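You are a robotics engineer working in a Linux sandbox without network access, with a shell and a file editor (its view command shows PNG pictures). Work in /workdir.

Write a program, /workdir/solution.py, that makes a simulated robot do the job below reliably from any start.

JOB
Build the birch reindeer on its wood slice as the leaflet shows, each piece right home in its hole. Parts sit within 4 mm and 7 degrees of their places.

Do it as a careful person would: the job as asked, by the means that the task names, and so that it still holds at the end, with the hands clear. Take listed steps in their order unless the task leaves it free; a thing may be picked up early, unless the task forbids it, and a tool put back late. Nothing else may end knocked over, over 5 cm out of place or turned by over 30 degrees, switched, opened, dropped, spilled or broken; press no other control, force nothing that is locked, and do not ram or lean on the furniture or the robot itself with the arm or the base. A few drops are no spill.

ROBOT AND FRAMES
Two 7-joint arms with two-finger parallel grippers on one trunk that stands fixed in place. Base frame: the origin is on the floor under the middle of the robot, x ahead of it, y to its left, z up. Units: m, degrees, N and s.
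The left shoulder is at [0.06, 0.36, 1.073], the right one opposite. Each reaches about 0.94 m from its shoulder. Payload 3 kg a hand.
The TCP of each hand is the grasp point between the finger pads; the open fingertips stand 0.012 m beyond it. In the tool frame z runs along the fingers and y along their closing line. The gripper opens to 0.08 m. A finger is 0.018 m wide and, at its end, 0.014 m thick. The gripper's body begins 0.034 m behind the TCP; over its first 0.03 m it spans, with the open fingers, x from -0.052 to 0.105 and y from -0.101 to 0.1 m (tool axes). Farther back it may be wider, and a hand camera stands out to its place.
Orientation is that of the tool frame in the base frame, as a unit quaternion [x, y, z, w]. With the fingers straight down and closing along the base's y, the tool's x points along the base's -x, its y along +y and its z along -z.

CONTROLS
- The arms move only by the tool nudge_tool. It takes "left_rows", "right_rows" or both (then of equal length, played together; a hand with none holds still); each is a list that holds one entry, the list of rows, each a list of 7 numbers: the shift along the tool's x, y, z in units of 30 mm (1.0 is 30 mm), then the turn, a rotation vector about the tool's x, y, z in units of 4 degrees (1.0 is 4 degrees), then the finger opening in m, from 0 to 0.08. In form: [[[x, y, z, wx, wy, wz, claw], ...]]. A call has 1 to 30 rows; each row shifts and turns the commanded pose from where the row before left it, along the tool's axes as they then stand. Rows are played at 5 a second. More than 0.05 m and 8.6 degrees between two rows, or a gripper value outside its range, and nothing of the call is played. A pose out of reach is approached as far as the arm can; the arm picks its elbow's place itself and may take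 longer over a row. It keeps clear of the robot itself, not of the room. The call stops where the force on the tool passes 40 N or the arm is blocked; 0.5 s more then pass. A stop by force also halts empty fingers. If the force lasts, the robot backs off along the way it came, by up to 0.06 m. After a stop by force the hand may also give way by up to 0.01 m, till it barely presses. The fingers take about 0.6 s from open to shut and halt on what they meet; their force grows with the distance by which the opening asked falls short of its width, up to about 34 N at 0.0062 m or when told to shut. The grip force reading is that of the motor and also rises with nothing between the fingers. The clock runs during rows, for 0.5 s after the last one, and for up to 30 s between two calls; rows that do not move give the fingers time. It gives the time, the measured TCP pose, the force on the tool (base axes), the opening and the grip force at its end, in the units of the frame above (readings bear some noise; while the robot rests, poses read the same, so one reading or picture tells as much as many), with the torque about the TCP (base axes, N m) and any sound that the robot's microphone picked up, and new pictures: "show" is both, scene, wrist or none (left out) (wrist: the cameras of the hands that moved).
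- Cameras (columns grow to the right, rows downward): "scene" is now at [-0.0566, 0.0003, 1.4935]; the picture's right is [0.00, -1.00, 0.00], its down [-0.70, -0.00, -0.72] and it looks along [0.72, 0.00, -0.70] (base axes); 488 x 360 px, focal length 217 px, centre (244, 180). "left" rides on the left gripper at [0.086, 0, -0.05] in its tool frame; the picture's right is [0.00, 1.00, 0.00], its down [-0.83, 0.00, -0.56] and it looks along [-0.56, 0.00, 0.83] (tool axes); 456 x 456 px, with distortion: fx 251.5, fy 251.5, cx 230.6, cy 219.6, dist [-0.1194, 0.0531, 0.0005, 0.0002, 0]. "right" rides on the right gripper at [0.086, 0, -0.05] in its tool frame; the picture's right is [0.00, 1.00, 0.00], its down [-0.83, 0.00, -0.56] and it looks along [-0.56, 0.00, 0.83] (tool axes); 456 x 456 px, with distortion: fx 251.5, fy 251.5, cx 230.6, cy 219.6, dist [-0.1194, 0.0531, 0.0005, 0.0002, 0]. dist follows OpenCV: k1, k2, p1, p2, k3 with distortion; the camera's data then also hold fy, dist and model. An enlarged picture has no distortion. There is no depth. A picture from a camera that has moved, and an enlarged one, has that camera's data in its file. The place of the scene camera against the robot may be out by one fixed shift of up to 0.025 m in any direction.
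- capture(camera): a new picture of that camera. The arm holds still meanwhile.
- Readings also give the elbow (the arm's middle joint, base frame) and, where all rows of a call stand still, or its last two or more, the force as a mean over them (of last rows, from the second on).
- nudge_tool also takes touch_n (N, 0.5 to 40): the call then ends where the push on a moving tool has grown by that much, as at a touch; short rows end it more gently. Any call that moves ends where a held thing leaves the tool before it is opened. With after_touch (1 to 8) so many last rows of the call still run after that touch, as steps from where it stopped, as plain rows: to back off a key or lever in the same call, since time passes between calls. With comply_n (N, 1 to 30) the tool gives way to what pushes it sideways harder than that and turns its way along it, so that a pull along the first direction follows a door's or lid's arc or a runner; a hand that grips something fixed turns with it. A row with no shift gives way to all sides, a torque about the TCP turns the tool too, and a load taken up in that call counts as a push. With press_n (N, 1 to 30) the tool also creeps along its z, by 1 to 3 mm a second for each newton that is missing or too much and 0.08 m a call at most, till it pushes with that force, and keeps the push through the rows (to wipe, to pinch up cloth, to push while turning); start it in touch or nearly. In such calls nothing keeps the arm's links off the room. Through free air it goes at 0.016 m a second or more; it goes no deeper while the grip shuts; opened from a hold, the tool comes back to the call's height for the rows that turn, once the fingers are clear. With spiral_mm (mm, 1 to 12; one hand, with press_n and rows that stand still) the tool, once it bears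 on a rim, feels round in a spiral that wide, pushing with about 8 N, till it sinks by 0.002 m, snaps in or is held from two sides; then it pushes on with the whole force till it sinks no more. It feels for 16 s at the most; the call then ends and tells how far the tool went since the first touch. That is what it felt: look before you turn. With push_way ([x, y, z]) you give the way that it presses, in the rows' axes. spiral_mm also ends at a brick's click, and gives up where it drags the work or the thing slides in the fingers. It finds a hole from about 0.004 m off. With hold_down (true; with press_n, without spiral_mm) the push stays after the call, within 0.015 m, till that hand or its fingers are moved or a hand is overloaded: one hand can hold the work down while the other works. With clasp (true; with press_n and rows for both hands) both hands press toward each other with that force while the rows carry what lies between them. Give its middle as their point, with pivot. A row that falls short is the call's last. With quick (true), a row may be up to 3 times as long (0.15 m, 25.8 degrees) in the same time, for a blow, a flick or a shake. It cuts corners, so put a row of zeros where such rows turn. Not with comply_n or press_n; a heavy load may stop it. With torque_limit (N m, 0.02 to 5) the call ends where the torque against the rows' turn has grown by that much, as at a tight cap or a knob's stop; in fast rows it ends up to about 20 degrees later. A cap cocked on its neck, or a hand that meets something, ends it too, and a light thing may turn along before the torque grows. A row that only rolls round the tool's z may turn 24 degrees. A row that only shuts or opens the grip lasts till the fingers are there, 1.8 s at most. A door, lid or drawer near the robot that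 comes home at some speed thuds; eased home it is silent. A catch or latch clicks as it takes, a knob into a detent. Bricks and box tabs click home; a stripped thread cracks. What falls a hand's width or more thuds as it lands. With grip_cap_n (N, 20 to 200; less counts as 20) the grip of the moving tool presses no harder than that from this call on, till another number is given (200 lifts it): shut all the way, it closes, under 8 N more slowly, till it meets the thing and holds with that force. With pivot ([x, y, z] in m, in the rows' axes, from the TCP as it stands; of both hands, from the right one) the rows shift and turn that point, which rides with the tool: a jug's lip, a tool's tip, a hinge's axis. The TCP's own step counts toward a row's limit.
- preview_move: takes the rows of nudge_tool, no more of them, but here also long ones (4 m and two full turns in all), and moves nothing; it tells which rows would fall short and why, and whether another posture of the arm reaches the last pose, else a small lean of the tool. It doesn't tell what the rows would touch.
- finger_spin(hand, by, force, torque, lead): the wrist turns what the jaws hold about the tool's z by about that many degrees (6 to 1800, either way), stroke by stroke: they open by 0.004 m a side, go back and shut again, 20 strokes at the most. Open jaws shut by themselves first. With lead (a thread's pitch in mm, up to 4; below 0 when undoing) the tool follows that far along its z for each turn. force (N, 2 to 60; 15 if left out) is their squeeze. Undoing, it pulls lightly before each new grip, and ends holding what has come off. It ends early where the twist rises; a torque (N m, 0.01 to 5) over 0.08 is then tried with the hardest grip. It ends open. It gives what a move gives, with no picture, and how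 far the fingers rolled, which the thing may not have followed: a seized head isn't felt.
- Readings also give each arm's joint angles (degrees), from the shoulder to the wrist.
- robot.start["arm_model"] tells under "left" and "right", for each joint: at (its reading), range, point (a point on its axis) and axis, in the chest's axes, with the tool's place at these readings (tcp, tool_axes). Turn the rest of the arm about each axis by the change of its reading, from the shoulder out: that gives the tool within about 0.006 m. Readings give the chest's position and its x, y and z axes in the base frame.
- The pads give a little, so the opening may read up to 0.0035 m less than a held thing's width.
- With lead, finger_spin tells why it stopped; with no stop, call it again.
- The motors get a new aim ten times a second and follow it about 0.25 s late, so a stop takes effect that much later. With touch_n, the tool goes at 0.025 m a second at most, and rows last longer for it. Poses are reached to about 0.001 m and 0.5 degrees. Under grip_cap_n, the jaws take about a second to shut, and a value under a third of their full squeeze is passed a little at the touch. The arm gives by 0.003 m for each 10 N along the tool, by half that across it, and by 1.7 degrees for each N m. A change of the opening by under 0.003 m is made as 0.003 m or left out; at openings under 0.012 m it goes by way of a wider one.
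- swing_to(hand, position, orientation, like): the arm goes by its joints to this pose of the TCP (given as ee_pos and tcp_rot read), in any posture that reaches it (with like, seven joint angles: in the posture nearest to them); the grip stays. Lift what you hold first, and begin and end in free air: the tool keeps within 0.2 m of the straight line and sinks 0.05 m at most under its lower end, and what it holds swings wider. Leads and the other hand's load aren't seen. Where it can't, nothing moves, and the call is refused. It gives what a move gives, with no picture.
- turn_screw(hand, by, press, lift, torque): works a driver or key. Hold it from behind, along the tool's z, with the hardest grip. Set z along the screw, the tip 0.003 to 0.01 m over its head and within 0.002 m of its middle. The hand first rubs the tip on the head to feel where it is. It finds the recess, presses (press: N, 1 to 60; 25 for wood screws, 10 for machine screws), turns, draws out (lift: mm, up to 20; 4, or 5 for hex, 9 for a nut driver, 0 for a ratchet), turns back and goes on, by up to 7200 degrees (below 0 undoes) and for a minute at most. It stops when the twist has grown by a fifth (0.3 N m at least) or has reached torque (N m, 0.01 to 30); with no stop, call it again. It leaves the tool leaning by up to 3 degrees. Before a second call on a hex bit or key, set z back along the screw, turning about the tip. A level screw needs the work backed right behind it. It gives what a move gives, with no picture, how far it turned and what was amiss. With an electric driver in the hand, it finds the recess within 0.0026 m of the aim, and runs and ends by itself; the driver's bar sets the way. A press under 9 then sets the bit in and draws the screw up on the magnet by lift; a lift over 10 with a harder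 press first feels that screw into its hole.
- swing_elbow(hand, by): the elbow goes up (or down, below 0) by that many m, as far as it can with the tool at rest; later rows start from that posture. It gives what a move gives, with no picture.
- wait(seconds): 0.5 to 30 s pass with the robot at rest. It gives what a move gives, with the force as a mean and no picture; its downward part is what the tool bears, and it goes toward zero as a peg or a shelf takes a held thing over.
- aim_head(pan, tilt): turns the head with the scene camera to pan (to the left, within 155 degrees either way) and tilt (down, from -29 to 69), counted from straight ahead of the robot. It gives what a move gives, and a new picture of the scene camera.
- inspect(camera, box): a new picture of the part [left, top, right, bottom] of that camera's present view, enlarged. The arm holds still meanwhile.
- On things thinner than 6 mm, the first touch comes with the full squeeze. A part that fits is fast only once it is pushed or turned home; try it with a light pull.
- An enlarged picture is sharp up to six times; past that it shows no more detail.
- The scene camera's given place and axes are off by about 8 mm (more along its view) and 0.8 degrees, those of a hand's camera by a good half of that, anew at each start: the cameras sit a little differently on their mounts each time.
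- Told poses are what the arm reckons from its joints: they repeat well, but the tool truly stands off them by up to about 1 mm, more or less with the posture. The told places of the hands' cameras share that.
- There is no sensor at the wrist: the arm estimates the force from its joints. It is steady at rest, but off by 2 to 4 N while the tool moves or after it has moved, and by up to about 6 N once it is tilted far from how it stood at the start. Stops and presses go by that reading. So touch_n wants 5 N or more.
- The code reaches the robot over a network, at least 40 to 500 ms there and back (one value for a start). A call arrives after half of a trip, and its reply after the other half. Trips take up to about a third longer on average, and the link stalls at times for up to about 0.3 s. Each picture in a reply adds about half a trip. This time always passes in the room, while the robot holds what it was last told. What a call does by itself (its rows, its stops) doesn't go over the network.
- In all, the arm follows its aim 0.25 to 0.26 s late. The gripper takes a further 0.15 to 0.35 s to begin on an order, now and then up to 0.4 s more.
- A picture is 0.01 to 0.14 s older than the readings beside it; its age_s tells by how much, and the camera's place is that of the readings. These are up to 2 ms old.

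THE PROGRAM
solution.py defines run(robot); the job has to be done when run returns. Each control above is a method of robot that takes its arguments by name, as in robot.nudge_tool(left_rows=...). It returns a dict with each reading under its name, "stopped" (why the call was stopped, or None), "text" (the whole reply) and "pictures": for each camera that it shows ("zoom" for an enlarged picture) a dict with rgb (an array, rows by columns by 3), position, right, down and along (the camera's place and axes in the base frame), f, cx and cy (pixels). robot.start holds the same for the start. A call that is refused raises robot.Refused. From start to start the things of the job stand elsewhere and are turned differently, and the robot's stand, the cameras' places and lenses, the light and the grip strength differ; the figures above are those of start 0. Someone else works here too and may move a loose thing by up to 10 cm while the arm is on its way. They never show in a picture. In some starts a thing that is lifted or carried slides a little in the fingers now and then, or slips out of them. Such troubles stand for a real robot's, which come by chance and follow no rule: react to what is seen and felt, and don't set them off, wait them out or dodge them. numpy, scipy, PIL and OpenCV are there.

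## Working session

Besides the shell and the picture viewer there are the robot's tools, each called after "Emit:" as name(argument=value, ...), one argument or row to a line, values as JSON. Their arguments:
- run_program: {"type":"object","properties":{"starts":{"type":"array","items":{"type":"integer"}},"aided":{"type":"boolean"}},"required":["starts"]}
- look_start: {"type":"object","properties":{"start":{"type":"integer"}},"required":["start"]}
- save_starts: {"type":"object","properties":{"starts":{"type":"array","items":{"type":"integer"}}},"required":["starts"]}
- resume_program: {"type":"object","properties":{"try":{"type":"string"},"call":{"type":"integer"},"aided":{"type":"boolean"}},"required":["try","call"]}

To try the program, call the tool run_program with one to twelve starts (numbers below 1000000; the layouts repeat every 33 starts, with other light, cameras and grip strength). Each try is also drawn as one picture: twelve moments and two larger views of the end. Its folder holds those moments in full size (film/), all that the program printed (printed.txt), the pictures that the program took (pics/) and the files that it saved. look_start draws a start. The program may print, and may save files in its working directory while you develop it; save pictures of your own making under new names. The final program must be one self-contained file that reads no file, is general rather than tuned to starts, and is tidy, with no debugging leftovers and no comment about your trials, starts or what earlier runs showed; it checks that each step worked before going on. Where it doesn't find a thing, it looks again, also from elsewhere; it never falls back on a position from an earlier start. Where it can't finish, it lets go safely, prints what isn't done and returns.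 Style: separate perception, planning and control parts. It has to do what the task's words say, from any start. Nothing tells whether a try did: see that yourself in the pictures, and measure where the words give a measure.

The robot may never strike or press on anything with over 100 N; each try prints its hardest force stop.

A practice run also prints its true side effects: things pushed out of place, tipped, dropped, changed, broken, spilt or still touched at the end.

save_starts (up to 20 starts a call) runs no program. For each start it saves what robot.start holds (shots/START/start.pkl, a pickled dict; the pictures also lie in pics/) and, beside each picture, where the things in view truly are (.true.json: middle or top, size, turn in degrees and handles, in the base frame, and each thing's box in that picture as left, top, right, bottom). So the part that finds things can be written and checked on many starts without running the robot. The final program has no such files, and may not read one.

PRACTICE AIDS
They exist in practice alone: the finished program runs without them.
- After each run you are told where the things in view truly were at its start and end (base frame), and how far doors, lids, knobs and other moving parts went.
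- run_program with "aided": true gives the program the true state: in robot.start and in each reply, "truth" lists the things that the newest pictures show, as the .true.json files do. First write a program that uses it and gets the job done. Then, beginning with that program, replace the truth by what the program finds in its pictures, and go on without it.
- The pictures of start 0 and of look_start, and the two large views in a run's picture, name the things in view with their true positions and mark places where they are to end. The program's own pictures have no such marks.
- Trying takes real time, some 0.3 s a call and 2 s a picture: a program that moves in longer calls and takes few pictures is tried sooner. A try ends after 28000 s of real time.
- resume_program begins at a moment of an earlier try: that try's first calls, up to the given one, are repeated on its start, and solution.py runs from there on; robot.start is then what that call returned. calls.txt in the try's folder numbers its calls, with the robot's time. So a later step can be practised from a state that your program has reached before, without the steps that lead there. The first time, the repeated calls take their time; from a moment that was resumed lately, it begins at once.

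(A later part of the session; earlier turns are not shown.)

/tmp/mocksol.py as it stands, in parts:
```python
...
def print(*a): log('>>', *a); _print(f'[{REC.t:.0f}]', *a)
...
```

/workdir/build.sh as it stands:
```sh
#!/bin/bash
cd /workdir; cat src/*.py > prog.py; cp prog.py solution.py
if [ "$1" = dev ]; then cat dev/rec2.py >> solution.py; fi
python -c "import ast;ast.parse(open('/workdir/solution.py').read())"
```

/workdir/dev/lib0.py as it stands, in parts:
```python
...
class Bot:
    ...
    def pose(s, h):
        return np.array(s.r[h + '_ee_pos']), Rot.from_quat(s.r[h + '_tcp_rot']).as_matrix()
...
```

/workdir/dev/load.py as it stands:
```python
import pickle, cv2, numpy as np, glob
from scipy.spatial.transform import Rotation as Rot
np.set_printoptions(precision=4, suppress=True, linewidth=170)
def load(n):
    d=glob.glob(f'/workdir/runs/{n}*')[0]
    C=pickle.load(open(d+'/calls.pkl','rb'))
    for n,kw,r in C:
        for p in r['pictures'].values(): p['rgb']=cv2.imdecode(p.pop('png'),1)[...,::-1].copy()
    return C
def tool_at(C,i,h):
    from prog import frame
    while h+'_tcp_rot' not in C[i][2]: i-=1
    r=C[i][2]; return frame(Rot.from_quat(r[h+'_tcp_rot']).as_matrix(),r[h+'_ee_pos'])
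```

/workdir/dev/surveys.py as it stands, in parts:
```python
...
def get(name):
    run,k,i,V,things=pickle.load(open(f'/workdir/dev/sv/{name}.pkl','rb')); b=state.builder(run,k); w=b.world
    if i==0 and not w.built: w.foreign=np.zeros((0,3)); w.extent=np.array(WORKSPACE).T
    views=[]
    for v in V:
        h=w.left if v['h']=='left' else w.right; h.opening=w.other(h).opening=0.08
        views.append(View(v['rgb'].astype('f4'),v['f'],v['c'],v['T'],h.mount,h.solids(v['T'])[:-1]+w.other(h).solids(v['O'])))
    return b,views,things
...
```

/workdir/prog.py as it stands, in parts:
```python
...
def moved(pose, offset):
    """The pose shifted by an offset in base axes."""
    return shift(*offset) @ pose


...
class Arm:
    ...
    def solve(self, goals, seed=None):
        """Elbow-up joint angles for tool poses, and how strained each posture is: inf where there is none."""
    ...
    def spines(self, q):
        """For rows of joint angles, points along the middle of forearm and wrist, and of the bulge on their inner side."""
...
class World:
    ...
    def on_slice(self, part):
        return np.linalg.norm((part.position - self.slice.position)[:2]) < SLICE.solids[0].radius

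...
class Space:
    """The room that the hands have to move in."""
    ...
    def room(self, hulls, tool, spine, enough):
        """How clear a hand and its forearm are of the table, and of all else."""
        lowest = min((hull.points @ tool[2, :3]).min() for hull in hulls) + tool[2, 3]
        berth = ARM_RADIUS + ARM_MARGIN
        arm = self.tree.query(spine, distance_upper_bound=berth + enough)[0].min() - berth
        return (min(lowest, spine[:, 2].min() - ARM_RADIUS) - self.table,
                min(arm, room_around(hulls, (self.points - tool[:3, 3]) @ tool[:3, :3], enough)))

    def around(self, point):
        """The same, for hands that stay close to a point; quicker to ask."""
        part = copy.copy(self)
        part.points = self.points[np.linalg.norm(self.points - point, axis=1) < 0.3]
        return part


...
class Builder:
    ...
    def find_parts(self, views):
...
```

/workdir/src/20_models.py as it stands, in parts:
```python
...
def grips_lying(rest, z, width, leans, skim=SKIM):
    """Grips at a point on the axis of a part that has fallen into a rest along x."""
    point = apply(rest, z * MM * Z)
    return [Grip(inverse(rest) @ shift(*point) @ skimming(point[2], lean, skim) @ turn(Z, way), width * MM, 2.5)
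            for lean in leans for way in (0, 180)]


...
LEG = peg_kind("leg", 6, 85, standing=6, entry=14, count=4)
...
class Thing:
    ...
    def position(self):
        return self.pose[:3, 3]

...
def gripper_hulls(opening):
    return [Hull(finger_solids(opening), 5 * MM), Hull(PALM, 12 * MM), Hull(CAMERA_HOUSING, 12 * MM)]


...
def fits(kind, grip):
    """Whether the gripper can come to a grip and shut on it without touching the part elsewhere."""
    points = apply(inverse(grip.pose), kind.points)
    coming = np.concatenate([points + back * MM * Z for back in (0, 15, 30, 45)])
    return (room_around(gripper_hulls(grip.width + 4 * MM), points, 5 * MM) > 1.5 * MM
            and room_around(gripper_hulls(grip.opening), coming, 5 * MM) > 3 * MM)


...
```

```bash
cd /workdir && sed -n 301,600p src/60_job.py
```

```text
        latest = fit(finders[-1:], kind, seen.pose, seen.pose, STILL_LEEWAY)
        if seen.support < LEAST_SUPPORT or (latest.samples > 15 and latest.support < 0.35):
            raise Trouble(f"the {kind.name} is not where it was")
        part.pose = kind.tidied(seen.pose)

    # ---------- one step of the leaflet ----------

    def lay_out(self):
        """Decides which way the reindeer faces, and moves out what it would hem in."""
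        world = self.world
        world.slice.pose, hemmed_in = plan_facing(world)
        for part, _ in itertools.product(hemmed_in, range(5)):
            if part in world.loose and np.isfinite((transfer := plan_rescue(world, part)).cost):
                self.fetch(part, transfer)

    def add(self, seat):
        if self.holder and self.holder.load.kind is not seat.kind:
            self.put_down(self.holder)
        for _ in range(6):
            if not self.holder:
                part, transfer = plan_fetch(self.world, seat)
                if part and not np.isfinite(transfer.cost):
                    self.study(part)
                    part, transfer = plan_fetch(self.world, seat)
                if not np.isfinite(transfer.cost):
                    raise Trouble(f"no way was found to bring the {seat.kind.name} to its place" if part
                                  else f"no {seat.kind.name} is to be seen")
                self.fetch(part, transfer)
        if not self.holder:
            raise Trouble(f"the {seat.kind.name} could not be taken up")
        self.put_in(self.holder, seat)
        print(f"The {seat.kind.name} is in.")

    def fetch(self, part, transfer):
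        """Takes up a part. Ends with empty hands if it lies otherwise than thought, or has to be moved first."""
        world, rig = self.world, self.rig
        hand, planned = transfer.hand, part.pose
        self.park(world.other(hand))
        rig.set_fingers(hand, transfer.grip.opening)
        with self.trying(transfer.tool):
            self.examine(hand, part, transfer.tool @ shift(z=-APPROACH))
            tool = part.kind.aligned(part.pose, planned) @ inverse(planned) @ transfer.tool
            room = Space(world, [part]).room(hand.hulls, tool, hand.arm.spines(hand.joints[None])[0], 2 * MM)
            if gap(tool, transfer.tool)[0] > 6 * MM or gap(tool, transfer.tool)[1] > 6 or min(room) < 0:
                return
            if transfer.push is not None:
                self.push_along(hand, part, tool, transfer.push)
                return
            self.take(hand, tool, transfer.grip)
        world.loose.remove(part)
        hand.load, hand.origin = centred(part.at(inverse(hand.tool)), transfer.grip), part
        rig.push(hand, 30 * MM * Z, 6 * MM)
        for grip in transfer.passes:
            self.pass_on(self.holder, grip)
        if transfer.stopover is not None:
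            self.put_down(hand, transfer.stopover)

    def push_along(self, hand, part, tool, offset):
        """Sets the fingers behind a part and slides it over the table."""
        try:
            self.rig.home_in(hand, tool, tool[:3, 3], tool[:3, 2], (8 * MM,), touch_n=12)
            self.rig.glide(hand, moved(self.rig.aim[hand], offset + PUSH_GAP * unit(offset)), 4 * MM, touch_n=15)
            part.pose = moved(part.pose, offset)
        finally:
            self.rig.push(hand, -PUSH_GAP * unit(offset), 4 * MM)
            self.let_go(hand, self.rig.claw[hand])

    def put_down(self, hand, pose=None):
        """Sets what a hand holds on the table, or back into its block."""
        world, rig = self.world, self.rig
        part = Thing(hand.load.kind, plan_put_down(world, hand) if pose is None else pose)
        stand, = plan_stands(space_of(world, hand), hand, part, [hand.grip])
        if stand.tool is None:
            raise Trouble(f"the {part.kind.name} cannot be put down as it is held")
        part, drop = hand.load.at(stand.tool), (19 if part.kind in (LEG, ANTLER) and abs(part.pose[2, 2]) > 0.9 else 3) * MM
        self.travel(hand, moved(stand.tool, (drop + 20 * MM) * Z))
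        with contextlib.suppress(Trouble):
            self.look_at_load(hand)
        self.park(world.other(hand))
        rig.home_in(hand, moved(part.pose @ inverse(hand.load.pose), drop * Z), part.tip + drop * Z, -Z, (6 * MM, 3 * MM))
        with contextlib.suppress(Trouble):
            rig.glide(hand, moved(rig.aim[hand], -drop * Z), 1.3 * MM, touch_n=8)
        world.loose.append(part)
        self.let_go(hand, hand.grip.opening if hand.load else FULLY_OPEN)

    def pass_on(self, giver, grip):
        """Has the other hand take a part over by a given grip."""
        world, taker = self.world, self.world.other(giver)
        self.park(taker)
        self.travel(giver, plan_meeting(world, giver, grip))
        self.look_at_load(giver)
        self.rig.set_fingers(taker, grip.opening)
        self.travel(taker, giver.held.pose @ grip.pose @ shift(z=-APPROACH))
        finder = EdgeFinder(self.rig.close_up(taker, giver.held.points, 10 * MM), world.blockers())
        seen = measure([finder], giver.load.kind, giver.held.pose, PASSING_LEEWAY.about(giver.tool))
        if seen.support < 0.35:
            raise Trouble(f"the {taker.name} camera does not show the {giver.load.kind.name} in the other hand")
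        self.take(taker, seen.pose @ grip.pose, grip)
        taker.load, taker.origin = centred(Thing(giver.load.kind, inverse(taker.tool) @ seen.pose), grip), giver.origin
        self.let_go(giver, giver.grip.opening)
        self.park(giver)

    def side_views(self, holder, points, count, guides=()):
        """So many pictures by the other hand of these points of a load, each from where it adds most."""
        witness, views = self.world.other(holder), []
        self.rig.set_fingers(witness, FULLY_OPEN)
        while len(views) < count and self.go_to_any(witness, plan_witness(self.world, holder, guides, views)[:12]):
            views.append(self.rig.close_up(witness, points, 8 * MM))
        return views

    def joint_views(self, hand, points, error):
        """Pictures of these points by a hand, and by the other hand if the error of its arm is known."""
        views = [self.rig.close_up(hand, points, 8 * MM)]
        return views + ([] if error is None else [self.rig.close_up(self.world.other(hand), points, 8 * MM).shifted(error)])

    def look_at_load(self, hand):
        self.weigh_up(hand, self.side_views(hand, hand.held.points, 1) + [self.rig.close_up(hand, hand.held.points, 8 * MM)])

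    def weigh_up(self, hand, views):
        """Measures how a part sits in the fingers."""
        seen = measure_held([EdgeFinder(view, self.world.blockers()) for view in views], hand.held, hand.tool, hand.load_leeway)
        if seen.support < 0.35:
            raise Trouble(f"the pictures do not show how the {hand.load.kind.name} sits in the fingers")
        hand.load = Thing(hand.load.kind, inverse(hand.tool) @ seen.pose)

    def find_guides(self, hand, seat, views):
        """Measures the built parts that show where a seat is. Gives them as one thing, its leeway and what may hide it."""
        world, guides = self.world, self.world.guides(seat)
        guide, blockers = joined(guides), world.blockers(guides) + hand.held.solids
        leeway = WOBBLE_LEEWAY.about(guide.pose) if seat.parent is HEAD else GUIDE_LEEWAY
        seen = measure([EdgeFinder(view, blockers) for view in views], guide.kind, guide.pose, leeway)
        if seen.support < LEAST_SUPPORT:
            raise Trouble(f"the {guide.kind.name} is not where it was")
        world.move_together(world.riding_on(guides[0]), seen.pose)
        return Thing(guide.kind, seen.pose), leeway, blockers

    def line_up(self, hand, seat):
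        """Measures a seat and the part for it in the same pictures, from three sides for a snug fit. Gives the
        error of the other arm where that has come to stand, if the pictures tell it."""
        world, site = self.world, self.world.site(seat, hand)
        others = self.side_views(hand, site, 1 + seat.snug, world.guides(seat))
        own, errors = self.rig.close_up(hand, site, 8 * MM), {}
        guide, leeway, blockers = self.find_guides(hand, seat, [own])
        mouth = world.place_of(seat).mouth
        for view in others:
            also = measure([EdgeFinder(view, blockers)], guide.kind, guide.pose, replace(leeway, shifts=ARMS_LEEWAY.shifts))
            if also.support > LEAST_SUPPORT:
                errors[view] = mouth - apply(also.pose @ inverse(guide.pose), mouth)
        self.weigh_up(hand, [own] + [view.shifted(error) for view, error in errors.items()])
        if not errors:
            return None
        subjects = (guide, leeway, blockers), (hand.held, hand.load_leeway, world.blockers())
        (guide_pose, load_pose), errors = fit_together(own, errors, subjects)
        world.move_together(world.riding_on(world.guides(seat)[0]), guide_pose)
        hand.load.pose = inverse(hand.tool) @ load_pose
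        return errors.get(others[-1])

    def put_in(self, hand, seat):
        """Brings a held part before its hole, lines it up by sight, slides it home and lets go."""
        world, misses = self.world, 0
        for _ in range(len(GROPING)):
            place = world.place_of(seat)
            stand, = plan_stands(Space(world), hand, place, [hand.grip], True)
            if not np.isfinite(stand.cost):
                raise Trouble(f"the {seat.kind.name} cannot be put in as it is held")
            turned = frame((inverse(place.pose) @ stand.tool @ hand.load.pose)[:3, :3])
            self.park(world.other(hand))
            with self.trying(stand.tool):
                self.travel(hand, plan_peek(world, hand, seat, moved(stand.tool, (seat.kind.entry + GATE) * place.pose[:3, 2])))
            error = self.line_up(hand, seat)
            home = world.place_of(seat).pose @ at_mm(*GROPING[misses]) @ turned @ inverse(hand.load.pose)
            if gap(home, stand.tool)[0] < 7 * MM and gap(home, stand.tool)[1] < 5:
                if self.slide_in(hand, seat, home, error):
                    break
                misses += 1
        else:
            raise Trouble(f"the {seat.kind.name} does not go into its hole")
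        world.built[seat] = part = world.settled_in(seat)
        self.let_go(hand, hand.grip.opening)
        fault = self.check(seat, self.joint_views(hand, part.points, error))
        if fault is None:
            del world.built[seat]
            raise Trouble(f"the {seat.kind.name} is not in its hole")
        self.mend({seat: fault}, 6)

    def slide_in(self, hand, seat, home, error):
        """Slides a part into its hole in short stages; backs out and gives False if it does not enter."""
        rig, place = self.rig, self.world.place_of(seat)
        out, entry = place.pose[:3, 2], seat.kind.entry
        gate = moved(home, (entry + GATE) * out)
        over = moved(gate, max(8 * MM, (hand.tool[:3, 3] - gate[:3, 3]) @ out) * out)
        rig.play(hand, line(rig.aim[hand], over, 8 * MM, 2.0))
        for _ in range(3 if seat.snug else 1):
            if rig.home_in(hand, gate, place.mouth, -out, np.array((7, 4.5, 3, 1.5) if seat.snug else (5, 2)) * MM) < 0.65 * MM:
                break
        aim, depth = rig.aim[hand], -GATE
        stages = np.linspace(4.5 * MM, entry - SHORT_OF_HOME * out[2], int(entry / (6 * MM)) + 1)
        try:
            for count, stage in enumerate(stages):
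                rig.glide(hand, moved(aim, -(GATE + stage) * out), 1.3 * MM)
                if seat.snug and count < 2:
                    depth = 0.0
                    if not self.has_entered(hand, seat, error, stage / 2):
                        break
                depth = entry - (hand.tool[:3, 3] - home[:3, 3]) @ out
                if stage - depth > 2 * MM:
                    break
        except Trouble:
            if not hand.load:
                raise
        if depth < 5 * MM:
            rig.glide(hand, over, 2.5 * MM)
            return False
        rig.push(hand, max(0.0, (hand.tool[:3, 3] - rig.aim[hand][:3, 3]) @ out - 0.5 * MM) * out, 2 * MM)
        return True

    def has_entered(self, hand, seat, error, depth):
        """Whether pictures show the part's plug so deep in the hole, rather than pushing the work away or giving way."""
        views = self.joint_views(hand, self.world.site(seat, hand), error)
        self.find_guides(hand, seat, views)
        self.weigh_up(hand, views)
        place = self.world.place_of(seat)
        offset = (hand.held.tip - place.mouth) @ place.pose[:3, :3]
        return np.hypot(offset[0], offset[1]) < 1 * MM + depth / 2 and offset[2] < -depth

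    def mend(self, faults, twist_allowed):
        """Corrects the first part that is not right home or not straight, and gives its seat if there is one."""
        for seat, (proud, twist) in faults.items():
            if proud > 2.5 * MM or (seat.kind is HEAD and abs(twist) > twist_allowed):
                self.correct(seat, proud, twist)
                return seat
        return None

    def correct(self, seat, proud, twist):
        """Takes hold of a part in its hole, if a free hand can reach it, to turn it straight and push it home."""
        world, part = self.world, self.world.built[seat]
        space, grips = Space(world, [part]), usable_grips(seat.kind)
        _, hand, grip, tool = min(((stand.cost + grip.cost, hand, grip, stand.tool) for hand in world.hands if not hand.load
                                   for grip, stand in zip(grips, plan_stands(space, hand, part, grips))), key=lambda o: o[0])
        if tool is None:
            return
        self.park(world.other(hand))
        self.rig.set_fingers(hand, grip.opening)
        self.travel(hand, tool @ shift(z=-APPROACH))
        finder = EdgeFinder(self.rig.close_up(hand, part.points, 10 * MM), world.blockers([part]))
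        seen = Thing(seat.kind, measure([finder], seat.kind, part.pose, ARMS_LEEWAY).pose)
        self.take(hand, seen.pose @ inverse(part.pose) @ tool, grip)
        axis = frame(seen.pose[:3, :3], seen.tip)
        change = axis @ shift(z=-max(0.0, proud - SHORT_OF_HOME)) @ turn(Z, -twist) @ inverse(axis)
        try:
            self.rig.play(hand, line(self.rig.aim[hand], change @ self.rig.aim[hand], 0.7 * MM, 0.7), rest=2)
            world.move_together(world.riding_on(part), change @ part.pose)
        finally:
            self.let_go(hand, grip.opening)

    def approve(self):
        """Looks the finished reindeer over, and mends what is not right home or not straight."""
        world = self.world
        for attempt in range(4):
            hand = sorted(world.hands, key=lambda h: np.linalg.norm(h.arm.shoulder - world.slice.position))[attempt % 2]
            self.park(world.other(hand))
            self.rig.set_fingers(hand, FULLY_OPEN)
            faults = self.review(hand)
            if self.open_seats:
                raise Trouble("a part has come off again")
            wrong = self.mend(faults, 2)
            if not wrong:
                self.approved = True
                return
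        raise Trouble(f"the {wrong.kind.name} does not stay right in its place")


def run(robot):
    builder = Builder(robot)
    try:
        builder.work()
    finally:
        builder.wind_up()
```

```bash
cd /workdir && cat src/20_models.py
```

```text
# ======================================================================================
# Models of the kit and of the gripper (sizes in mm)
#
# A part's z points out of the hole that it sits in, and a log's x the way the reindeer faces.
# An edge is an array of samples: a point, the tangent there, and the way to its dark side, if any.
# ======================================================================================

PALE, BARK, RED, DARK, NOT_TABLE = range(5)
DOWN = frame(np.diag([-1.0, 1.0, -1.0]))
SPINS = [turn(Z, a) for a in range(0, 360, 15)]
FULLY_OPEN = 0.08
FINGER_CORNERS = np.array([(9, 9.6), (6.6, 12.4)]) * MM        # x and z of the fingertip's outline
SKIM, CLOSE_SKIM = 2.3 * MM, 1.0 * MM                         # how far over the table it takes a low thing, and a flat one
PUSH_GAP = 5 * MM                                             # how far behind a thing the fingers come down to push it
LONGEST_LEVER = 42                                            # held farther from its middle, a log droops in the fingers
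LEG_HOLES = [(42, 11), (42, -11), (-42, 11), (-42, -11)]


def at_mm(x=0.0, y=0.0, z=0.0):
    return shift(x * MM, y * MM, z * MM)


def circle(centre, radius, axis=Z, count=36, dark=False):
    u = unit(np.cross(axis, Y if abs(axis[1]) < 0.9 else X))
    t = np.linspace(0, 2 * np.pi, count, endpoint=False)[:, None]
    out = np.cos(t) * u + np.sin(t) * np.cross(axis, u)
    return np.stack([(np.array(centre) + radius * out) * MM, np.cross(axis, out), -out * dark], 1)


def segment(a, b, count, dark=(0, 0, 0)):
    a, b = np.array(a, float), np.array(b, float)
    points = a + (np.arange(count)[:, None] + 0.7) / (count + 0.4) * (b - a)
    return np.stack([points * MM, np.tile(unit(b - a), (count, 1)), np.tile(dark, (count, 1))], 1)


def slot(x, y, length, width):
    middle = np.array([x, y, 0])
    corners = [middle + (i * width / 2, j * length / 2, 0) for i, j in ((1, 1), (-1, 1), (-1, -1), (1, -1))]
    return np.concatenate([segment(a, b, 5, unit(middle - (a + b) / 2))
                           for a, b in zip(corners, corners[1:] + corners[:1])])


def draped(edge, radius):
    """An edge drawn in plan, laid onto the top of a log of this radius."""
    y = edge[:, 0, 1]
    z = np.sqrt((radius * MM) ** 2 - y ** 2)
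    edge[:, 0, 2] = z
    edge[:, 1:, 2] = -edge[:, 1:, 1] * (y / z)[:, None]
    return edge


def placed_edge(pose, edge):
    edge = edge @ pose[:3, :3].T
    edge[:, 0] += pose[:3, 3]
    return edge


def log_edges(radius, length, flat):
    half = np.sqrt(radius ** 2 - flat ** 2)
    edges = []
    for s in (1, -1):
        end = circle((s * length / 2, 0, 0), radius, X, 48)
        edges += [end[end[:, 0, 2] > -flat * MM],
                  segment((s * length / 2, -half, -flat), (s * length / 2, half, -flat), 12),
                  segment((-length / 2, s * half, -flat), (length / 2, s * half, -flat), 16)]
    return edges


def box_edges(solid, spacing=2.0):
    corners = np.array(list(itertools.product(*zip(solid.low, solid.high))))
    return [segment(apply(solid.pose, a) / MM, apply(solid.pose, b) / MM, int(np.linalg.norm(b - a) / MM / spacing) + 1)
            for a, b in itertools.combinations(corners, 2) if np.count_nonzero(a != b) == 1]


def silhouette(solid, eye):
    """The edge along which the eye's rays graze a round solid."""
    across, r = solid.local(eye) / MM * solid.round_axes, solid.radius / MM
    distance = max(np.linalg.norm(across), r * 1.01)
    centre, breadth = unit(across) * r * r / distance, r * np.sqrt(1 - (r / distance) ** 2)
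    if solid.round_axes.all():
        return placed_edge(solid.pose, circle(centre, breadth, unit(across), 48))
    axis = 1 - solid.round_axes
    side = breadth * np.cross(axis, unit(across))
    a, b = axis * solid.low / MM + centre, axis * solid.high / MM + centre
    count = int(np.clip(np.linalg.norm(b - a) / 1.2, 12, 36))
    edge = np.concatenate([segment(a + s * side, b + s * side, count) for s in (1, -1)])
    return placed_edge(solid.pose, edge[(edge[:, 0] >= solid.low - 1e-6).all(1)])


@dataclass(eq=False)
class Grip:
    """Where the tool stands in a part's frame, how wide the part is there, and how much it is disliked."""
    pose: np.ndarray
    width: float
    cost: float = 0.0
    rough: bool = False     # the part may turn as the fingers shut, and then be thinner

    @property
    def opening(self):
        """How far the fingers open to come and to go."""
        return min(self.width + 12 * MM, FULLY_OPEN)


def grips_at(points, width, tilts, ways=(0,), heading=0):
    """Grips at points (x, z, cost) that close along y and are tilted about that line."""
    return [Grip(turn(Z, heading) @ at_mm(x, 0, z) @ turn(Y, sign * tilt) @ turn(Z, way) @ DOWN, width * MM, cost + 0.012 * tilt)
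            for x, z, cost in points for tilt in tilts for sign in ((1, -1) if tilt % 180 else (1,)) for way in ways]


def skimming(height, lean, skim):
    """The tool over a point that is so high above the table, leaning towards x, its fingertips no lower than the skim."""
    sine, cosine = abs(np.sin(np.radians(lean))), np.cos(np.radians(lean))
    back = ((FINGER_CORNERS @ (sine, cosine)).max() + skim - height) / cosine
    return turn(Y, lean) @ shift(z=max(0.0, back)) @ DOWN


def grips_lying(rest, z, width, leans, skim=SKIM):
    """Grips at a point on the axis of a part that has fallen into a rest along x."""
    point = apply(rest, z * MM * Z)
    return [Grip(inverse(rest) @ shift(*point) @ skimming(point[2], lean, skim) @ turn(Z, way), width * MM, 2.5)
            for lean in leans for way in (0, 180)]


@dataclass(eq=False)
class Kind:
    """All that is known beforehand about one kind of thing."""
    name: str
    colour: int
    solids: list
    rests: list                                       # poses on a table at z = 0, the usual one first
    edges: list = field(default_factory=list)
    rounded: list = field(default_factory=list)       # solids whose silhouette shows
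    spots: list = field(default_factory=list)         # dark marks
    spins: bool = False                               # it is the same all round its z
    twins: list = field(default_factory=list)         # other turns that leave it the same
    grips: list = field(default_factory=list)
    entry: float = 0.0                                # how far it travels from its hole's mouth to home
    hole_x: float = 0.0                               # where along x it is plugged together
    count: int = 1
    propped: int = 0                                  # in so many of the first rests it is in a block, or balanced

    def __post_init__(self):
        self.firm_rests = self.rests[self.propped:]
        self.points = np.concatenate([s.surface(4 * MM) for s in self.solids])
        self.tip = np.array([self.hole_x, 0, self.points[:, 2].min()])
        self.size = np.linalg.norm(self.points, axis=1).max()
        self.symmetries = np.array([twin @ spin for twin in [np.eye(4)] + self.twins
                                    for spin in (SPINS if self.spins else SPINS[:1])])

    def distance(self, points):
        return np.min([s.distance(points) for s in self.solids], 0)

    def apart(self, a, b):
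        """How far the shape at one pose lies from the shape at another, at the most."""
        marks = np.array([self.points[:, 2].min() * Z, self.points[:, 2].max() * Z]) if self.spins else self.points[::7]
        return np.linalg.norm(apply(a, marks) - apply(b, marks), axis=1).max()

    def tidied(self, pose):
        """The same placing with its y level, for a kind that is the same all round."""
        return pose @ turn(Z, heading(pose[2, :2])) if self.spins and abs(pose[2, 2]) < 0.99 else pose

    def aligned(self, pose, other):
        """The same placing, turned as much like another as this kind's symmetry allows."""
        if not self.spins:
            return pose
        axis = pose[:3, 2] * (-1 if self.twins and pose[:3, 2] @ other[:3, 2] < 0 else 1)
        return frame((swing(other[:3, 2], axis) @ other)[:3, :3], pose[:3, 3])

    def at_rest(self, pose, ground):
        """The rest on level ground that is next to a pose; None if there is none near it."""
        for rest, twin in itertools.product(self.rests, self.symmetries[::len(SPINS) // 2 if self.spins else 1]):
            change = pose @ twin @ inverse(rest)
            if angle_between(change[:3, 2], Z) < 12 and abs(pose[2, 3] - ground - rest[2, 3]) < 5 * MM:
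                return shift(*pose[:2, 3], ground) @ turn(Z, heading(change[:3, 0])) @ rest
        return None

    def outline(self, pose, eye):
        """The edges that can be seen from the eye, in the part's own frame."""
        eye = apply(inverse(pose), eye)
        edge = np.concatenate(self.edges + [silhouette(s, eye) for s in self.rounded])
        return edge[(self.distance(edge[:, 0]) > -0.25 * MM) & ~hidden(eye, edge[:, 0], self.solids)]


def peg_kind(name, radius, length, standing, entry, count):
    half = length / 2
    shank, lying = rod(radius, 2 - half, half - 2), at_mm(z=radius) @ turn(Y, 90)
    return Kind(name, PALE, [shank, rod(radius - 2, -half, half)], [at_mm(z=standing + half), lying],
                [circle((0, 0, s * z), r, count=24) for s in (1, -1) for z, r in ((half, radius - 2), (half - 2, radius))],
                [shank], spins=True, twins=[turn(Y, 180)], entry=entry * MM, count=count, propped=int(standing > 0),
                grips=grips_at([(0, half - 21, 0), (0, half - 11, 0.7), (0, half - 5, 1.2)], 2 * radius, range(0, 91, 15))
                + grips_lying(lying, half - 13, 2 * radius, (0, 15, 30, 45))
                + [grip for z in np.arange(0, half - 18, 7) for grip in grips_lying(lying, z, 2 * radius, (-20, 0, 20))])


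def log_kind(name, radius, length, flat, features, spots, entry, hole_x=0, knobs=()):
    trunk, half = log(radius, length, flat), length / 2
    farthest = min(half - 12, LONGEST_LEVER)
    places = [(f * farthest, 5, 1.5 * f * f) for f in np.linspace(-1, 1, 7)]
    grips = grips_at(places, 2 * radius, (0, 10, 20, 30, 45, 60), (0, 180))
    grips += [Grip(turn(X, roll) @ grip.pose, grip.width, grip.cost + 1.5) for roll in (12, -12)
              for grip in grips_at([(x, 8, cost) for x, _, cost in places], 2 * radius, (0, 15, 35), (0, 180))]
    grips += grips_at([(s * farthest, 0, 2) for s in (1, -1)], 2 * radius, (90, 120, 150, 180), (0, 180))
    if length * MM < FULLY_OPEN:
        grips += grips_at([(0, 6, 1.2)], length, (0, 15, 30, 45, 90, 135, 180), (0, 180), heading=90)
    return Kind(name, PALE, [trunk, *knobs],
                [at_mm(z=flat), at_mm(z=radius) @ turn(X, 180), at_mm(z=half) @ turn(Y, 90), at_mm(z=half) @ turn(Y, -90)],
                log_edges(radius, length, flat) + features, [trunk, *knobs], spots,
                grips=grips, entry=entry * MM, hole_x=hole_x * MM)


def pin_kind(name, colour, radius, length):
    head, shank = ball(radius), rod(2.5, 2 - length, 0)
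    lying = at_mm(z=radius) @ turn(Y, np.degrees(np.arccos((radius - 2.4) / (length - 2))))
    return Kind(name, colour, [head, shank, rod(1.3, -length, 0)], [at_mm(z=length), at_mm(z=radius) @ turn(Y, 180), lying],
                [circle((0, 0, -length), 1.25, count=12), circle((0, 0, 2 - length), 2.5, count=12)], [head, shank],
                spins=True, entry=(length - radius) * MM, propped=2,
                grips=grips_at([(0, 6, 0)], 2 * radius, range(0, 91, 10))
                + grips_lying(lying, 3, 2 * radius, (-40, -20, 0, 15, 30, 45)))


def antler_kind():
    def bar(a, b, width):
        along = np.array([b[0] - a[0], 0, b[1] - a[1]])
        return box((-width / 2, -2, 0), (width / 2, 2, np.linalg.norm(along))).at(at_mm(a[0], 0, a[1]) @ swing(Z, along))

    solids = [box((-4, -2, -14), (4, 2, 0)), box((-2.7, -0.9, -16), (2.7, 0.9, -13)), bar((0, 0), (22.2, 54.6), 6.9),
              bar((7.5, 16.3), (33.3, 23.8), 5.5), bar((14.5, 34.2), (37.7, 41.9), 5.5), bar((8.3, 24), (1.8, 49.1), 5.5)]
    grips = grips_at([(10, 28, 0), (13, 37, 0.3), (19, 47, 0.8), (3, 42, 1.0), (29, 39, 1.2), (25, 21, 1.2)],
                     4, (0, 15, 30, 45, 60, 90), (0, 180))
    grips += grips_at([(0, -7, 0.5)], 4, (90, 120, 150, 180), (0, 180))
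    lying = [at_mm(z=2) @ turn(Y, 90) @ turn(Z, side) for side in (90, -90)]
    grips += [grip for rest in lying for grip in grips_lying(rest, -8, 8, (-25, 0), CLOSE_SKIM)]
    return Kind("antler", DARK, solids, [at_mm(z=20.5), *lying], [edge for s in solids for edge in box_edges(s)],
                grips=grips, entry=14.5 * MM, count=2, propped=1)


SLICE = Kind("slice", NOT_TABLE, [rod(78, -24, 0)], [at_mm(z=24)],
             [circle((0, 0, 0), 78, count=60)] + [circle((x, y, 0), 6.2, count=24, dark=True) for x, y in LEG_HOLES],
             spots=[(x, y, 0) for x, y in LEG_HOLES])
LEG = peg_kind("leg", 6, 85, standing=6, entry=14, count=4)
NECK = peg_kind("neck", 8, 60, standing=0, entry=18, count=1)
BODY = log_kind("body", 26, 135, 17,
                [draped(circle((44, 0, 0), 8.15, dark=True), 26), draped(circle((-54, 0, 0), 2.65, count=20, dark=True), 26)]
                + [circle((x, y, -17), 6.2, count=12, dark=True) for x, y in LEG_HOLES],
                [(44, 0, 26), (-54, 0, 26)], entry=12)
HEAD = log_kind("head", 20, 72, 14,
                [draped(slot(-14, y, 8.4, 4.4), 20) for y in (7.5, -7.5)]
                + [circle((36, 0, 0), 2.65, X, 20, dark=True), circle((-14, 0, -14), 8.15, dark=True)],
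                [(-14, 6, 19), (-14, -6, 19), (12, 14, 15), (12, -14, 15), (-14, 0, -14)], entry=14, hole_x=-14,
                knobs=[ball(3).at(at_mm(12, y, 13.4)) for y in (13.4, -13.4)])
COLLAR = Kind("collar", RED, [rod(14.8, -6.8, 6.8)], [at_mm(z=7), at_mm(z=15) @ turn(Y, 90)],
              [circle((0, 0, z), r) for z in (6.8, -6.8) for r in (14.75, 9.2)], [rod(14.9, -6.5, 6.5)],
              spins=True, twins=[turn(Y, 180)], entry=42 * MM,
              grips=grips_at([(0, 10.5, 0)], 30, (0, 15, 30, 45)) + grips_at([(0, 0, 1)], 30, (45, 90)))
TAIL = pin_kind("tail", PALE, 11, 29.5)
NOSE = pin_kind("nose", RED, 10, 26.5)
ANTLER = antler_kind()
LEG_BLOCK = Kind("leg block", NOT_TABLE, [box((-75, -47.5, -20), (75, 47.5, 0))], [at_mm(z=20)])
ANTLER_BLOCK = Kind("antler block", NOT_TABLE, [box((-25, -88, -20), (25, 88, 0))], [at_mm(z=20)])
PEGS, LOGS, PINS = (LEG, NECK), (BODY, HEAD), (TAIL, NOSE)
KINDS = [SLICE, LEG_BLOCK, ANTLER_BLOCK, BODY, HEAD, LEG, NECK, TAIL, COLLAR, NOSE, ANTLER]


@dataclass(eq=False)
class Thing:
    kind: Kind
    pose: np.ndarray

    @property
    def position(self):
        return self.pose[:3, 3]

    @property
    def solids(self):
        return [s.at(self.pose) for s in self.kind.solids]

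    @property
    def points(self):
        return apply(self.pose, self.kind.points)

    @property
    def tip(self):
        return apply(self.pose, self.kind.tip)

    @property
    def mouth(self):
        """For a part in its seat: where its tip was as it began to enter."""
        return self.tip + self.kind.entry * self.pose[:3, 2]

    @property
    def on_its_ball(self):
        return self.kind in PINS and self.pose[2, 2] < -0.9

    def at(self, pose):
        return Thing(self.kind, pose @ self.pose)


def centred(load, grip):
    """A part in the tool frame, after the fingers have drawn it to their middle."""
    pinched = apply(load.pose, grip.pose[:3, 3] * ((0, 0, 1) if load.kind.spins else 1))
    return load.at(shift(y=-pinched[1]))


def joined(things):
    """Things that are plugged together as one thing, in the first one's frame."""
    parts = [t.at(inverse(things[0].pose)) for t in things]
    edges = []
    for part in parts:
        edge = placed_edge(part.pose, np.concatenate(part.kind.edges))
        room = np.min([s.distance(edge[:, 0]) for p in parts if p is not part for s in p.solids] + [np.ones(len(edge))], 0)
        edges.append(edge[room > 0.6 * MM])
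    return Thing(Kind(things[0].kind.name, PALE, [s for p in parts for s in p.solids], [], edges,
                      [s.at(p.pose) for p in parts for s in p.kind.rounded]), things[0].pose)


@dataclass(eq=False)
class Seat:
    """Where a part belongs in its parent's frame, and which of the built parts show where that is."""
    kind: Kind
    parent: Kind
    pose: np.ndarray
    guides: tuple
    snug: bool = False      # a small plug, with little more than a millimetre of lead-in
    sag: np.ndarray = field(default_factory=lambda: np.eye(4))      # how it settles in the joints' play


SEATS = [*[Seat(LEG, SLICE, at_mm(x, y, 28.5), (SLICE, LEG)) for x, y in LEG_HOLES],
         Seat(BODY, SLICE, at_mm(z=76), (SLICE, LEG)),
         Seat(NECK, BODY, at_mm(44, 0, 38), (BODY,)),
         Seat(TAIL, BODY, at_mm(-54, 0, 37.5), (BODY, NECK), True),
         Seat(COLLAR, BODY, at_mm(44, 0, 33), (BODY, NECK)),
         Seat(HEAD, BODY, at_mm(58, 0, 68), (BODY, NECK), sag=at_mm(5, 0, -2) @ turn(Y, 10)),
         *[Seat(ANTLER, HEAD, at_mm(-14, 7.5 * side, 20) @ turn(Z, 90 * side), (HEAD,), True) for side in (1, -1)],
         Seat(NOSE, HEAD, at_mm(46) @ turn(Y, 90), (HEAD,), True)]


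PALM = [box((-20, -101, -60), (20, 101, -34)), box((-31, -101, -115), (31, 101, -58)),
        box((-52, -35, -90), (-28, 35, -45)), rod(48, -200, -100), box((-40, -40, -165), (88, 40, -115))]
CAMERA_HOUSING = [box((73, -14, -85), (108, 14, -49)), box((20, -14, -100), (90, 14, -62))]
CAMERA_MOUNT = frame(np.array([[0, -0.8271, -0.5621], [1, 0, 0], [0, -0.5621, 0.8271]]), (0.086, 0, -0.05))


def finger_solids(opening):
    """The fingers in the tool frame; the pad's far corners are cut off."""
    w = opening / MM / 2
    finger = [*[box((-x, w, -10), (x, w + 14, z)) for x, z in FINGER_CORNERS / MM],
              box((-10.5, w + 4, -36), (10.5, w + 27, -20)), box((-10, w + 3, -20), (10, w + 20, -9))]
    return finger + [s.at(turn(Z, 180)) for s in finger]


@functools.cache
def gripper_hulls(opening):
    return [Hull(finger_solids(opening), 5 * MM), Hull(PALM, 12 * MM), Hull(CAMERA_HOUSING, 12 * MM)]


def room_around(hulls, points, enough):
    return min(hull.clearance(points, enough) for hull in hulls)


def fits(kind, grip):
    """Whether the gripper can come to a grip and shut on it without touching the part elsewhere."""
    points = apply(inverse(grip.pose), kind.points)
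    coming = np.concatenate([points + back * MM * Z for back in (0, 15, 30, 45)])
    return (room_around(gripper_hulls(grip.width + 4 * MM), points, 5 * MM) > 1.5 * MM
            and room_around(gripper_hulls(grip.opening), coming, 5 * MM) > 3 * MM)


@functools.cache
def usable_grips(kind):
    return [grip for grip in kind.grips if fits(kind, grip)]


def rough_grips(part):
    """Grips from above at all headings, that do no more than get hold of a part as it lies."""
    points, grips = part.points, []
    middle = part.tip - 3 * MM * Z if part.on_its_ball else part.position if part.kind.spins else points.mean(0)
    height, skim = middle[2] - points[:, 2].min(), CLOSE_SKIM if part.kind is ANTLER else SKIM
    for towards, lean in itertools.product(range(0, 360, 15), (-48, -35, -18, 0, 18, 35, 48)):
        tool = shift(*middle) @ turn(Z, towards) @ skimming(height, lean, skim)
        x, y, z = apply(inverse(tool), points).T
        between = y[(np.abs(x) < 13 * MM) & (z < 13 * MM)]
        width = round(np.ptp(between), 3)
        pose = inverse(part.pose) @ tool @ shift(y=between.min() + width / 2)
        grips.append(Grip(pose, width, width / (25 * MM) + abs(lean) / 40, rough=True))
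    return [grip for grip in grips if grip.width < FULLY_OPEN - 10 * MM and fits(part.kind, grip)]


def pushing_grips(part, way):
    """Ways to set nearly shut fingers just behind a part, so as to push it in a level direction."""
    rear, grips = part.position + ((part.points - part.position) @ way).min() * way, []
    for aside, back, spin in itertools.product((0, 20, -20, 35, -35), (0, 25), range(0, 360, 90)):
        tool = (shift(*rear) @ turn(Z, heading(way)) @ at_mm(-(26 if spin % 180 else 10.5), 0, 12) @ shift(-PUSH_GAP)
                @ turn(X, aside) @ turn(Y, -back) @ turn(Z, spin) @ DOWN)
        grips.append(Grip(inverse(part.pose) @ tool, 0.0, rough=True))
    return [grip for grip in grips if fits(part.kind, grip)]


@functools.cache
def passing_costs(kind):
    """For each two grips on a part: how tight it is for one hand to give by one and the other to take by the other."""
    grips = usable_grips(kind)
    shapes = [apply(g.pose, np.concatenate([hull.points for hull in gripper_hulls(g.opening)])) for g in grips]
    room = np.zeros((len(grips), len(grips)))
    for (i, a), (j, b) in itertools.combinations(enumerate(grips), 2):
        if angle_between(a.pose[:3, 2], b.pose[:3, 2]) > 85 and gap(a.pose, b.pose)[0] > 22 * MM:
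            room[i, j] = room[j, i] = room_around(gripper_hulls(a.opening), apply(inverse(a.pose), shapes[j]), 20 * MM)
    return np.where(room > 5 * MM, 2 * (1 - room / (20 * MM)) ** 2, np.inf)
```

```bash
cd /workdir && export OMP_NUM_THREADS=1 && ./build.sh dev && cat dev/mockall.sh && cat dev/tsv.py && (time timeout 560 python dev/tsv.py 2>&1 | tail -70 | cut -c1-170)
```

```text
#!/bin/bash
cd /workdir; export OMP_NUM_THREADS=1; cp solution.py /tmp/mocksol.py; : > /tmp/all.txt
printf '%s\n' "$@" | xargs -P 2 -I{} sh -c 'python dev/mock.py {} >> /tmp/all.txt 2>&1'
grep -v -E "few samples|every piece|no route .* visit" /tmp/all.txt | cut -c1-110 | awk '/^==/{printf "%s%s ", $2, $4; next} !s[$2$3$4$5$6$7$8$9]++{print "\n" $0}'
"""tsv.py [names]: runs find_parts on recorded surveys; prints differences from the record and antler candidates."""
import sys,time; sys.path.insert(0,'/workdir/dev')
from surveys import *
cands=[]
_c=Survey.candidates
def c(s,t,*a):
    r=_c(s,t,*a); cands.extend(r); return r
Survey.candidates=c
V='-v' in sys.argv
for name in [n for n in names() if any(a in n for a in sys.argv[1:] if a!='-v') or len(sys.argv)<=1+V]:
    b,views,things=get(name); w=b.world; cands.clear(); t0=time.time(); b.find_parts(views)
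    old=[(n,p) for n,p in things][len(w.reindeer):]; new=[(t.kind.name,t.pose) for t in w.loose]
    same=lambda a,b: a[0]==b[0] and np.linalg.norm(a[1][:3,3]-b[1][:3,3])<0.008
    f=lambda a: f"{a[0]}{(a[1][:3,3]*1e3).round().astype(int)}"+('' if a[1][2,2]>.99 else '!')
    miss=[k.name for k in KINDS if sum(t.kind is k for t in w.things())<k.count]
    print(name,len(views),f'{time.time()-t0:.0f}s','LOST',[f(a) for a in old if not any(same(a,x) for x in new)],'NEW',[f(a) for a in new if not any(same(a,x) for x in old)],'MISSING',miss)
    if V:
        for kinds in ((ANTLER,),(ANTLER_BLOCK,)):
            out=[]
            for s,p,t in sorted([x for x in cands if x[2].kind in kinds],key=lambda x:-x[0]):
                if all(np.linalg.norm(p[:3,3]-q[:3,3])>0.025 for _,q in out): out.append((s,p))
            print('     ',' '.join(f"{s:.2f}{(p[:3,3]*1e3).round().astype(int)}"+('' if p[2,2]>.9 else '!') for s,p in out[:5 if ANTLER in kinds else 2]))
020_start53_0 10 9s LOST [] NEW [] MISSING []
020_start53_1 10 4s LOST [] NEW [] MISSING []
020_start53_2 10 3s LOST [] NEW [] MISSING []
020_start65_0 10 7s LOST [] NEW [] MISSING []
020_start65_1 10 5s LOST [] NEW [] MISSING []
020_start65_2 10 5s LOST [] NEW [] MISSING []
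025_start82_0 10 7s LOST [] NEW [] MISSING []
025_start82_1 10 4s LOST [] NEW [] MISSING []
025_start82_2 10 4s LOST [] NEW [] MISSING []
025_start90_0 10 9s LOST [] NEW [] MISSING []
025_start94_0 10 7s LOST [] NEW [] MISSING []
025_start94_1 10 3s LOST [] NEW [] MISSING []
025_start94_2 10 3s LOST [] NEW [] MISSING []
025_start95_0 10 6s LOST [] NEW [] MISSING []
028_start70_0 10 7s LOST [] NEW [] MISSING []
028_start75_0 10 7s LOST [] NEW [] MISSING []
028_start75_1 10 2s LOST [] NEW [] MISSING []
028_start79_0 10 7s LOST [] NEW [] MISSING []
028_start82_0 10 7s LOST [] NEW [] MISSING []
028_start82_1 10 2s LOST [] NEW [] MISSING []
028_start82_2 10 2s LOST [] NEW [] MISSING []
028_start93_0 10 6s LOST [] NEW [] MISSING []
028_start93_1 10 2s LOST [] NEW [] MISSING []
028_start93_2 10 2s LOST [] NEW [] MISSING []
030_start82_0 10 2s LOST [] NEW [] MISSING []
030_start82_1 10 2s LOST [] NEW [] MISSING []
030_start82_2 10 2s LOST [] NEW [] MISSING []
031_start101_0 10 7s LOST [] NEW [] MISSING []
031_start101_1 10 5s LOST [] NEW [] MISSING []
031_start101_2 10 5s LOST [] NEW [] MISSING []
031_start102_0 10 8s LOST [] NEW [] MISSING []
031_start105_0 10 6s LOST [] NEW [] MISSING []
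031_start106_0 10 6s LOST [] NEW [] MISSING []
031_start107_0 10 7s LOST ['antler[783 422 760]'] NEW ['antler[ 715 -315  760]'] MISSING []
031_start107_1 10 2s LOST [] NEW [] MISSING []
031_start115_0 10 7s LOST [] NEW [] MISSING []
031_start115_1 10 6s LOST [] NEW ['antler block[745 -56 760]'] MISSING []
031_start115_2 10 2s LOST [] NEW [] MISSING []
031_start115_3 10 9s LOST ['antler[894 536 760]'] NEW ['antler[ 714 -154  742]!'] MISSING []
035_start143_0 10 8s LOST [] NEW [] MISSING []
035_start143_1 10 4s LOST [] NEW [] MISSING []
035_start144_0 10 7s LOST [] NEW [] MISSING []
035_start144_1 10 4s LOST [] NEW [] MISSING []
035_start149_0 10 6s LOST [] NEW [] MISSING []
035_start149_1 10 5s LOST ['leg[756 106 826]!'] NEW ['leg[792  71 770]!'] MISSING []
035_start149_2 10 5s LOST ['leg[754 109 821]!'] NEW ['leg[792  71 770]!'] MISSING []
035_start149_4 10 5s LOST ['leg[ 596 -181  809]!'] NEW ['leg[790  71 769]!'] MISSING []
real	4m0.990s
user	3m53.951s
sys	0m6.909s
```

```bash
cd /workdir && export OMP_NUM_THREADS=1 && cat > /tmp/leg.py <<'EOF'
import sys,time; sys.path.insert(0,'/workdir/dev')
from surveys import *
b,views,things=get('035_start149_4'); w=b.world; b.find_parts(views)
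part=[t for t in w.loose if t.kind is LEG and w.on_slice(t)][0]
print(part.position, w.slice.position, [t.position.round(3) for t in w.built.values()])
sp=Space(w,[part]).around(part.position)
lying=LEG.rests[1]
res=[]
for z in np.arange(-36,37,2):
  for lean in (-40,-30,-20,-10,0,10,20,30,40):
    for g in grips_lying(lying,z,12,(lean,)):
        tool=part.pose@g.pose
        for h in w.hands:
            q,s=h.arm.solve([tool])
            if np.isfinite(s[0]):
                r=min(min(sp.room(gripper_hulls(g.opening),moved(tool,o),h.arm.spines(q)[0]+o,0.014)) for o in (0*Z,-0.015*tool[:3,2],-0.04*tool[:3,2],0.015*Z,0.034*Z))
                res.append((r*1e3,z,lean,h.name,s[0],fits(LEG,g)))
res.sort(key=lambda r:-r[0])
for r in res[:25]: print(r)
EOF
(bash dev/mockall.sh 19 21 > /tmp/mock.txt 2>&1 &) ; timeout 500 python /tmp/leg.py
```

```text
[0.79 0.07 0.77] [0.77 0.05 0.76] [array([0.73, 0.06, 0.79]), array([0.73, 0.08, 0.79]), array([0.81, 0.03, 0.79])]
```

```bash
cd /workdir && export OMP_NUM_THREADS=1 && python - <<'EOF'
import re
s=open('/tmp/leg.py').read()
s=s.replace("tool=part.pose@g.pose","tool=min((part.pose@sy@g.pose for sy in LEG.symmetries[:24]),key=lambda t:t[2,2])")
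open('/tmp/leg.py','w').write(s)
EOF
timeout 500 python /tmp/leg.py
```

```text
[0.79 0.07 0.77] [0.77 0.05 0.76] [array([0.73, 0.06, 0.79]), array([0.73, 0.08, 0.79]), array([0.81, 0.03, 0.79])]
(np.float64(1.3306948856687955), np.int64(8), 0, 'left', np.float64(2.812540374195705), True)
(np.float64(-0.3305691943054703), np.int64(18), -10, 'left', np.float64(1.2268502706512328), True)
(np.float64(-0.37835427661041254), np.int64(6), 0, 'left', np.float64(2.5527985974264737), True)
(np.float64(-0.9795277629940057), np.int64(-22), 0, 'left', np.float64(0.08907868239096961), True)
(np.float64(-1.5000863398665216), np.int64(20), -10, 'left', np.float64(1.28767296073632), True)
(np.float64(-1.7069003550328823), np.int64(-20), 0, 'left', np.float64(0.12141242596852053), True)
(np.float64(-1.8604406197895718), np.int64(20), -20, 'left', np.float64(0.0037678159419267275), True)
(np.float64(-1.9892108149386079), np.int64(22), -20, 'left', np.float64(0.003694041648486214), True)
(np.float64(-2.182468037363737), np.int64(-32), 10, 'left', np.float64(1.3840793886257756), True)
(np.float64(-2.2982563907968308), np.int64(26), -20, 'left', np.float64(0.003548263241326647), True)
(np.float64(-2.300184700329867), np.int64(16), -10, 'left', np.float64(1.173471808310359), True)
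(np.float64(-2.3768365259715374), np.int64(4), 0, 'left', np.float64(2.3339539801386326), True)
(np.float64(-2.4155221625785925), np.int64(18), -20, 'left', np.float64(0.0038422079853910446), True)
(np.float64(-2.4415401212863896), np.int64(28), -20, 'left', np.float64(0.0036846849143258678), True)
(np.float64(-2.475061364936457), np.int64(24), -20, 'left', np.float64(0.003620864631432824), True)
(np.float64(-2.8117319304135253), np.int64(22), -10, 'left', np.float64(1.356677270970052), True)
(np.float64(-2.9193667247387616), np.int64(16), -20, 'left', np.float64(0.0039172371966294224), True)
(np.float64(-2.9254192963842316), np.int64(22), -10, 'left', np.float64(0.32329223873786445), True)
(np.float64(-2.9761779387149288), np.int64(-24), 0, 'left', np.float64(0.06236880909089384), True)
(np.float64(-3.2216293971173844), np.int64(-6), -10, 'left', np.float64(0.0009036687903546118), True)
(np.float64(-3.259348201172137), np.int64(-8), -10, 'left', np.float64(0.0009191212051269772), True)
(np.float64(-3.3089462169236703), np.int64(-4), -10, 'left', np.float64(0.0008882532262696238), True)
(np.float64(-3.32225963322387), np.int64(-10), -10, 'left', np.float64(0.0009346160614062183), True)
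(np.float64(-3.3429452129384933), np.int64(-12), -10, 'left', np.float64(0.0009501587494502282), True)
(np.float64(-3.3708930874754155), np.int64(14), -20, 'left', np.float64(0.00399292203735813), True)
```

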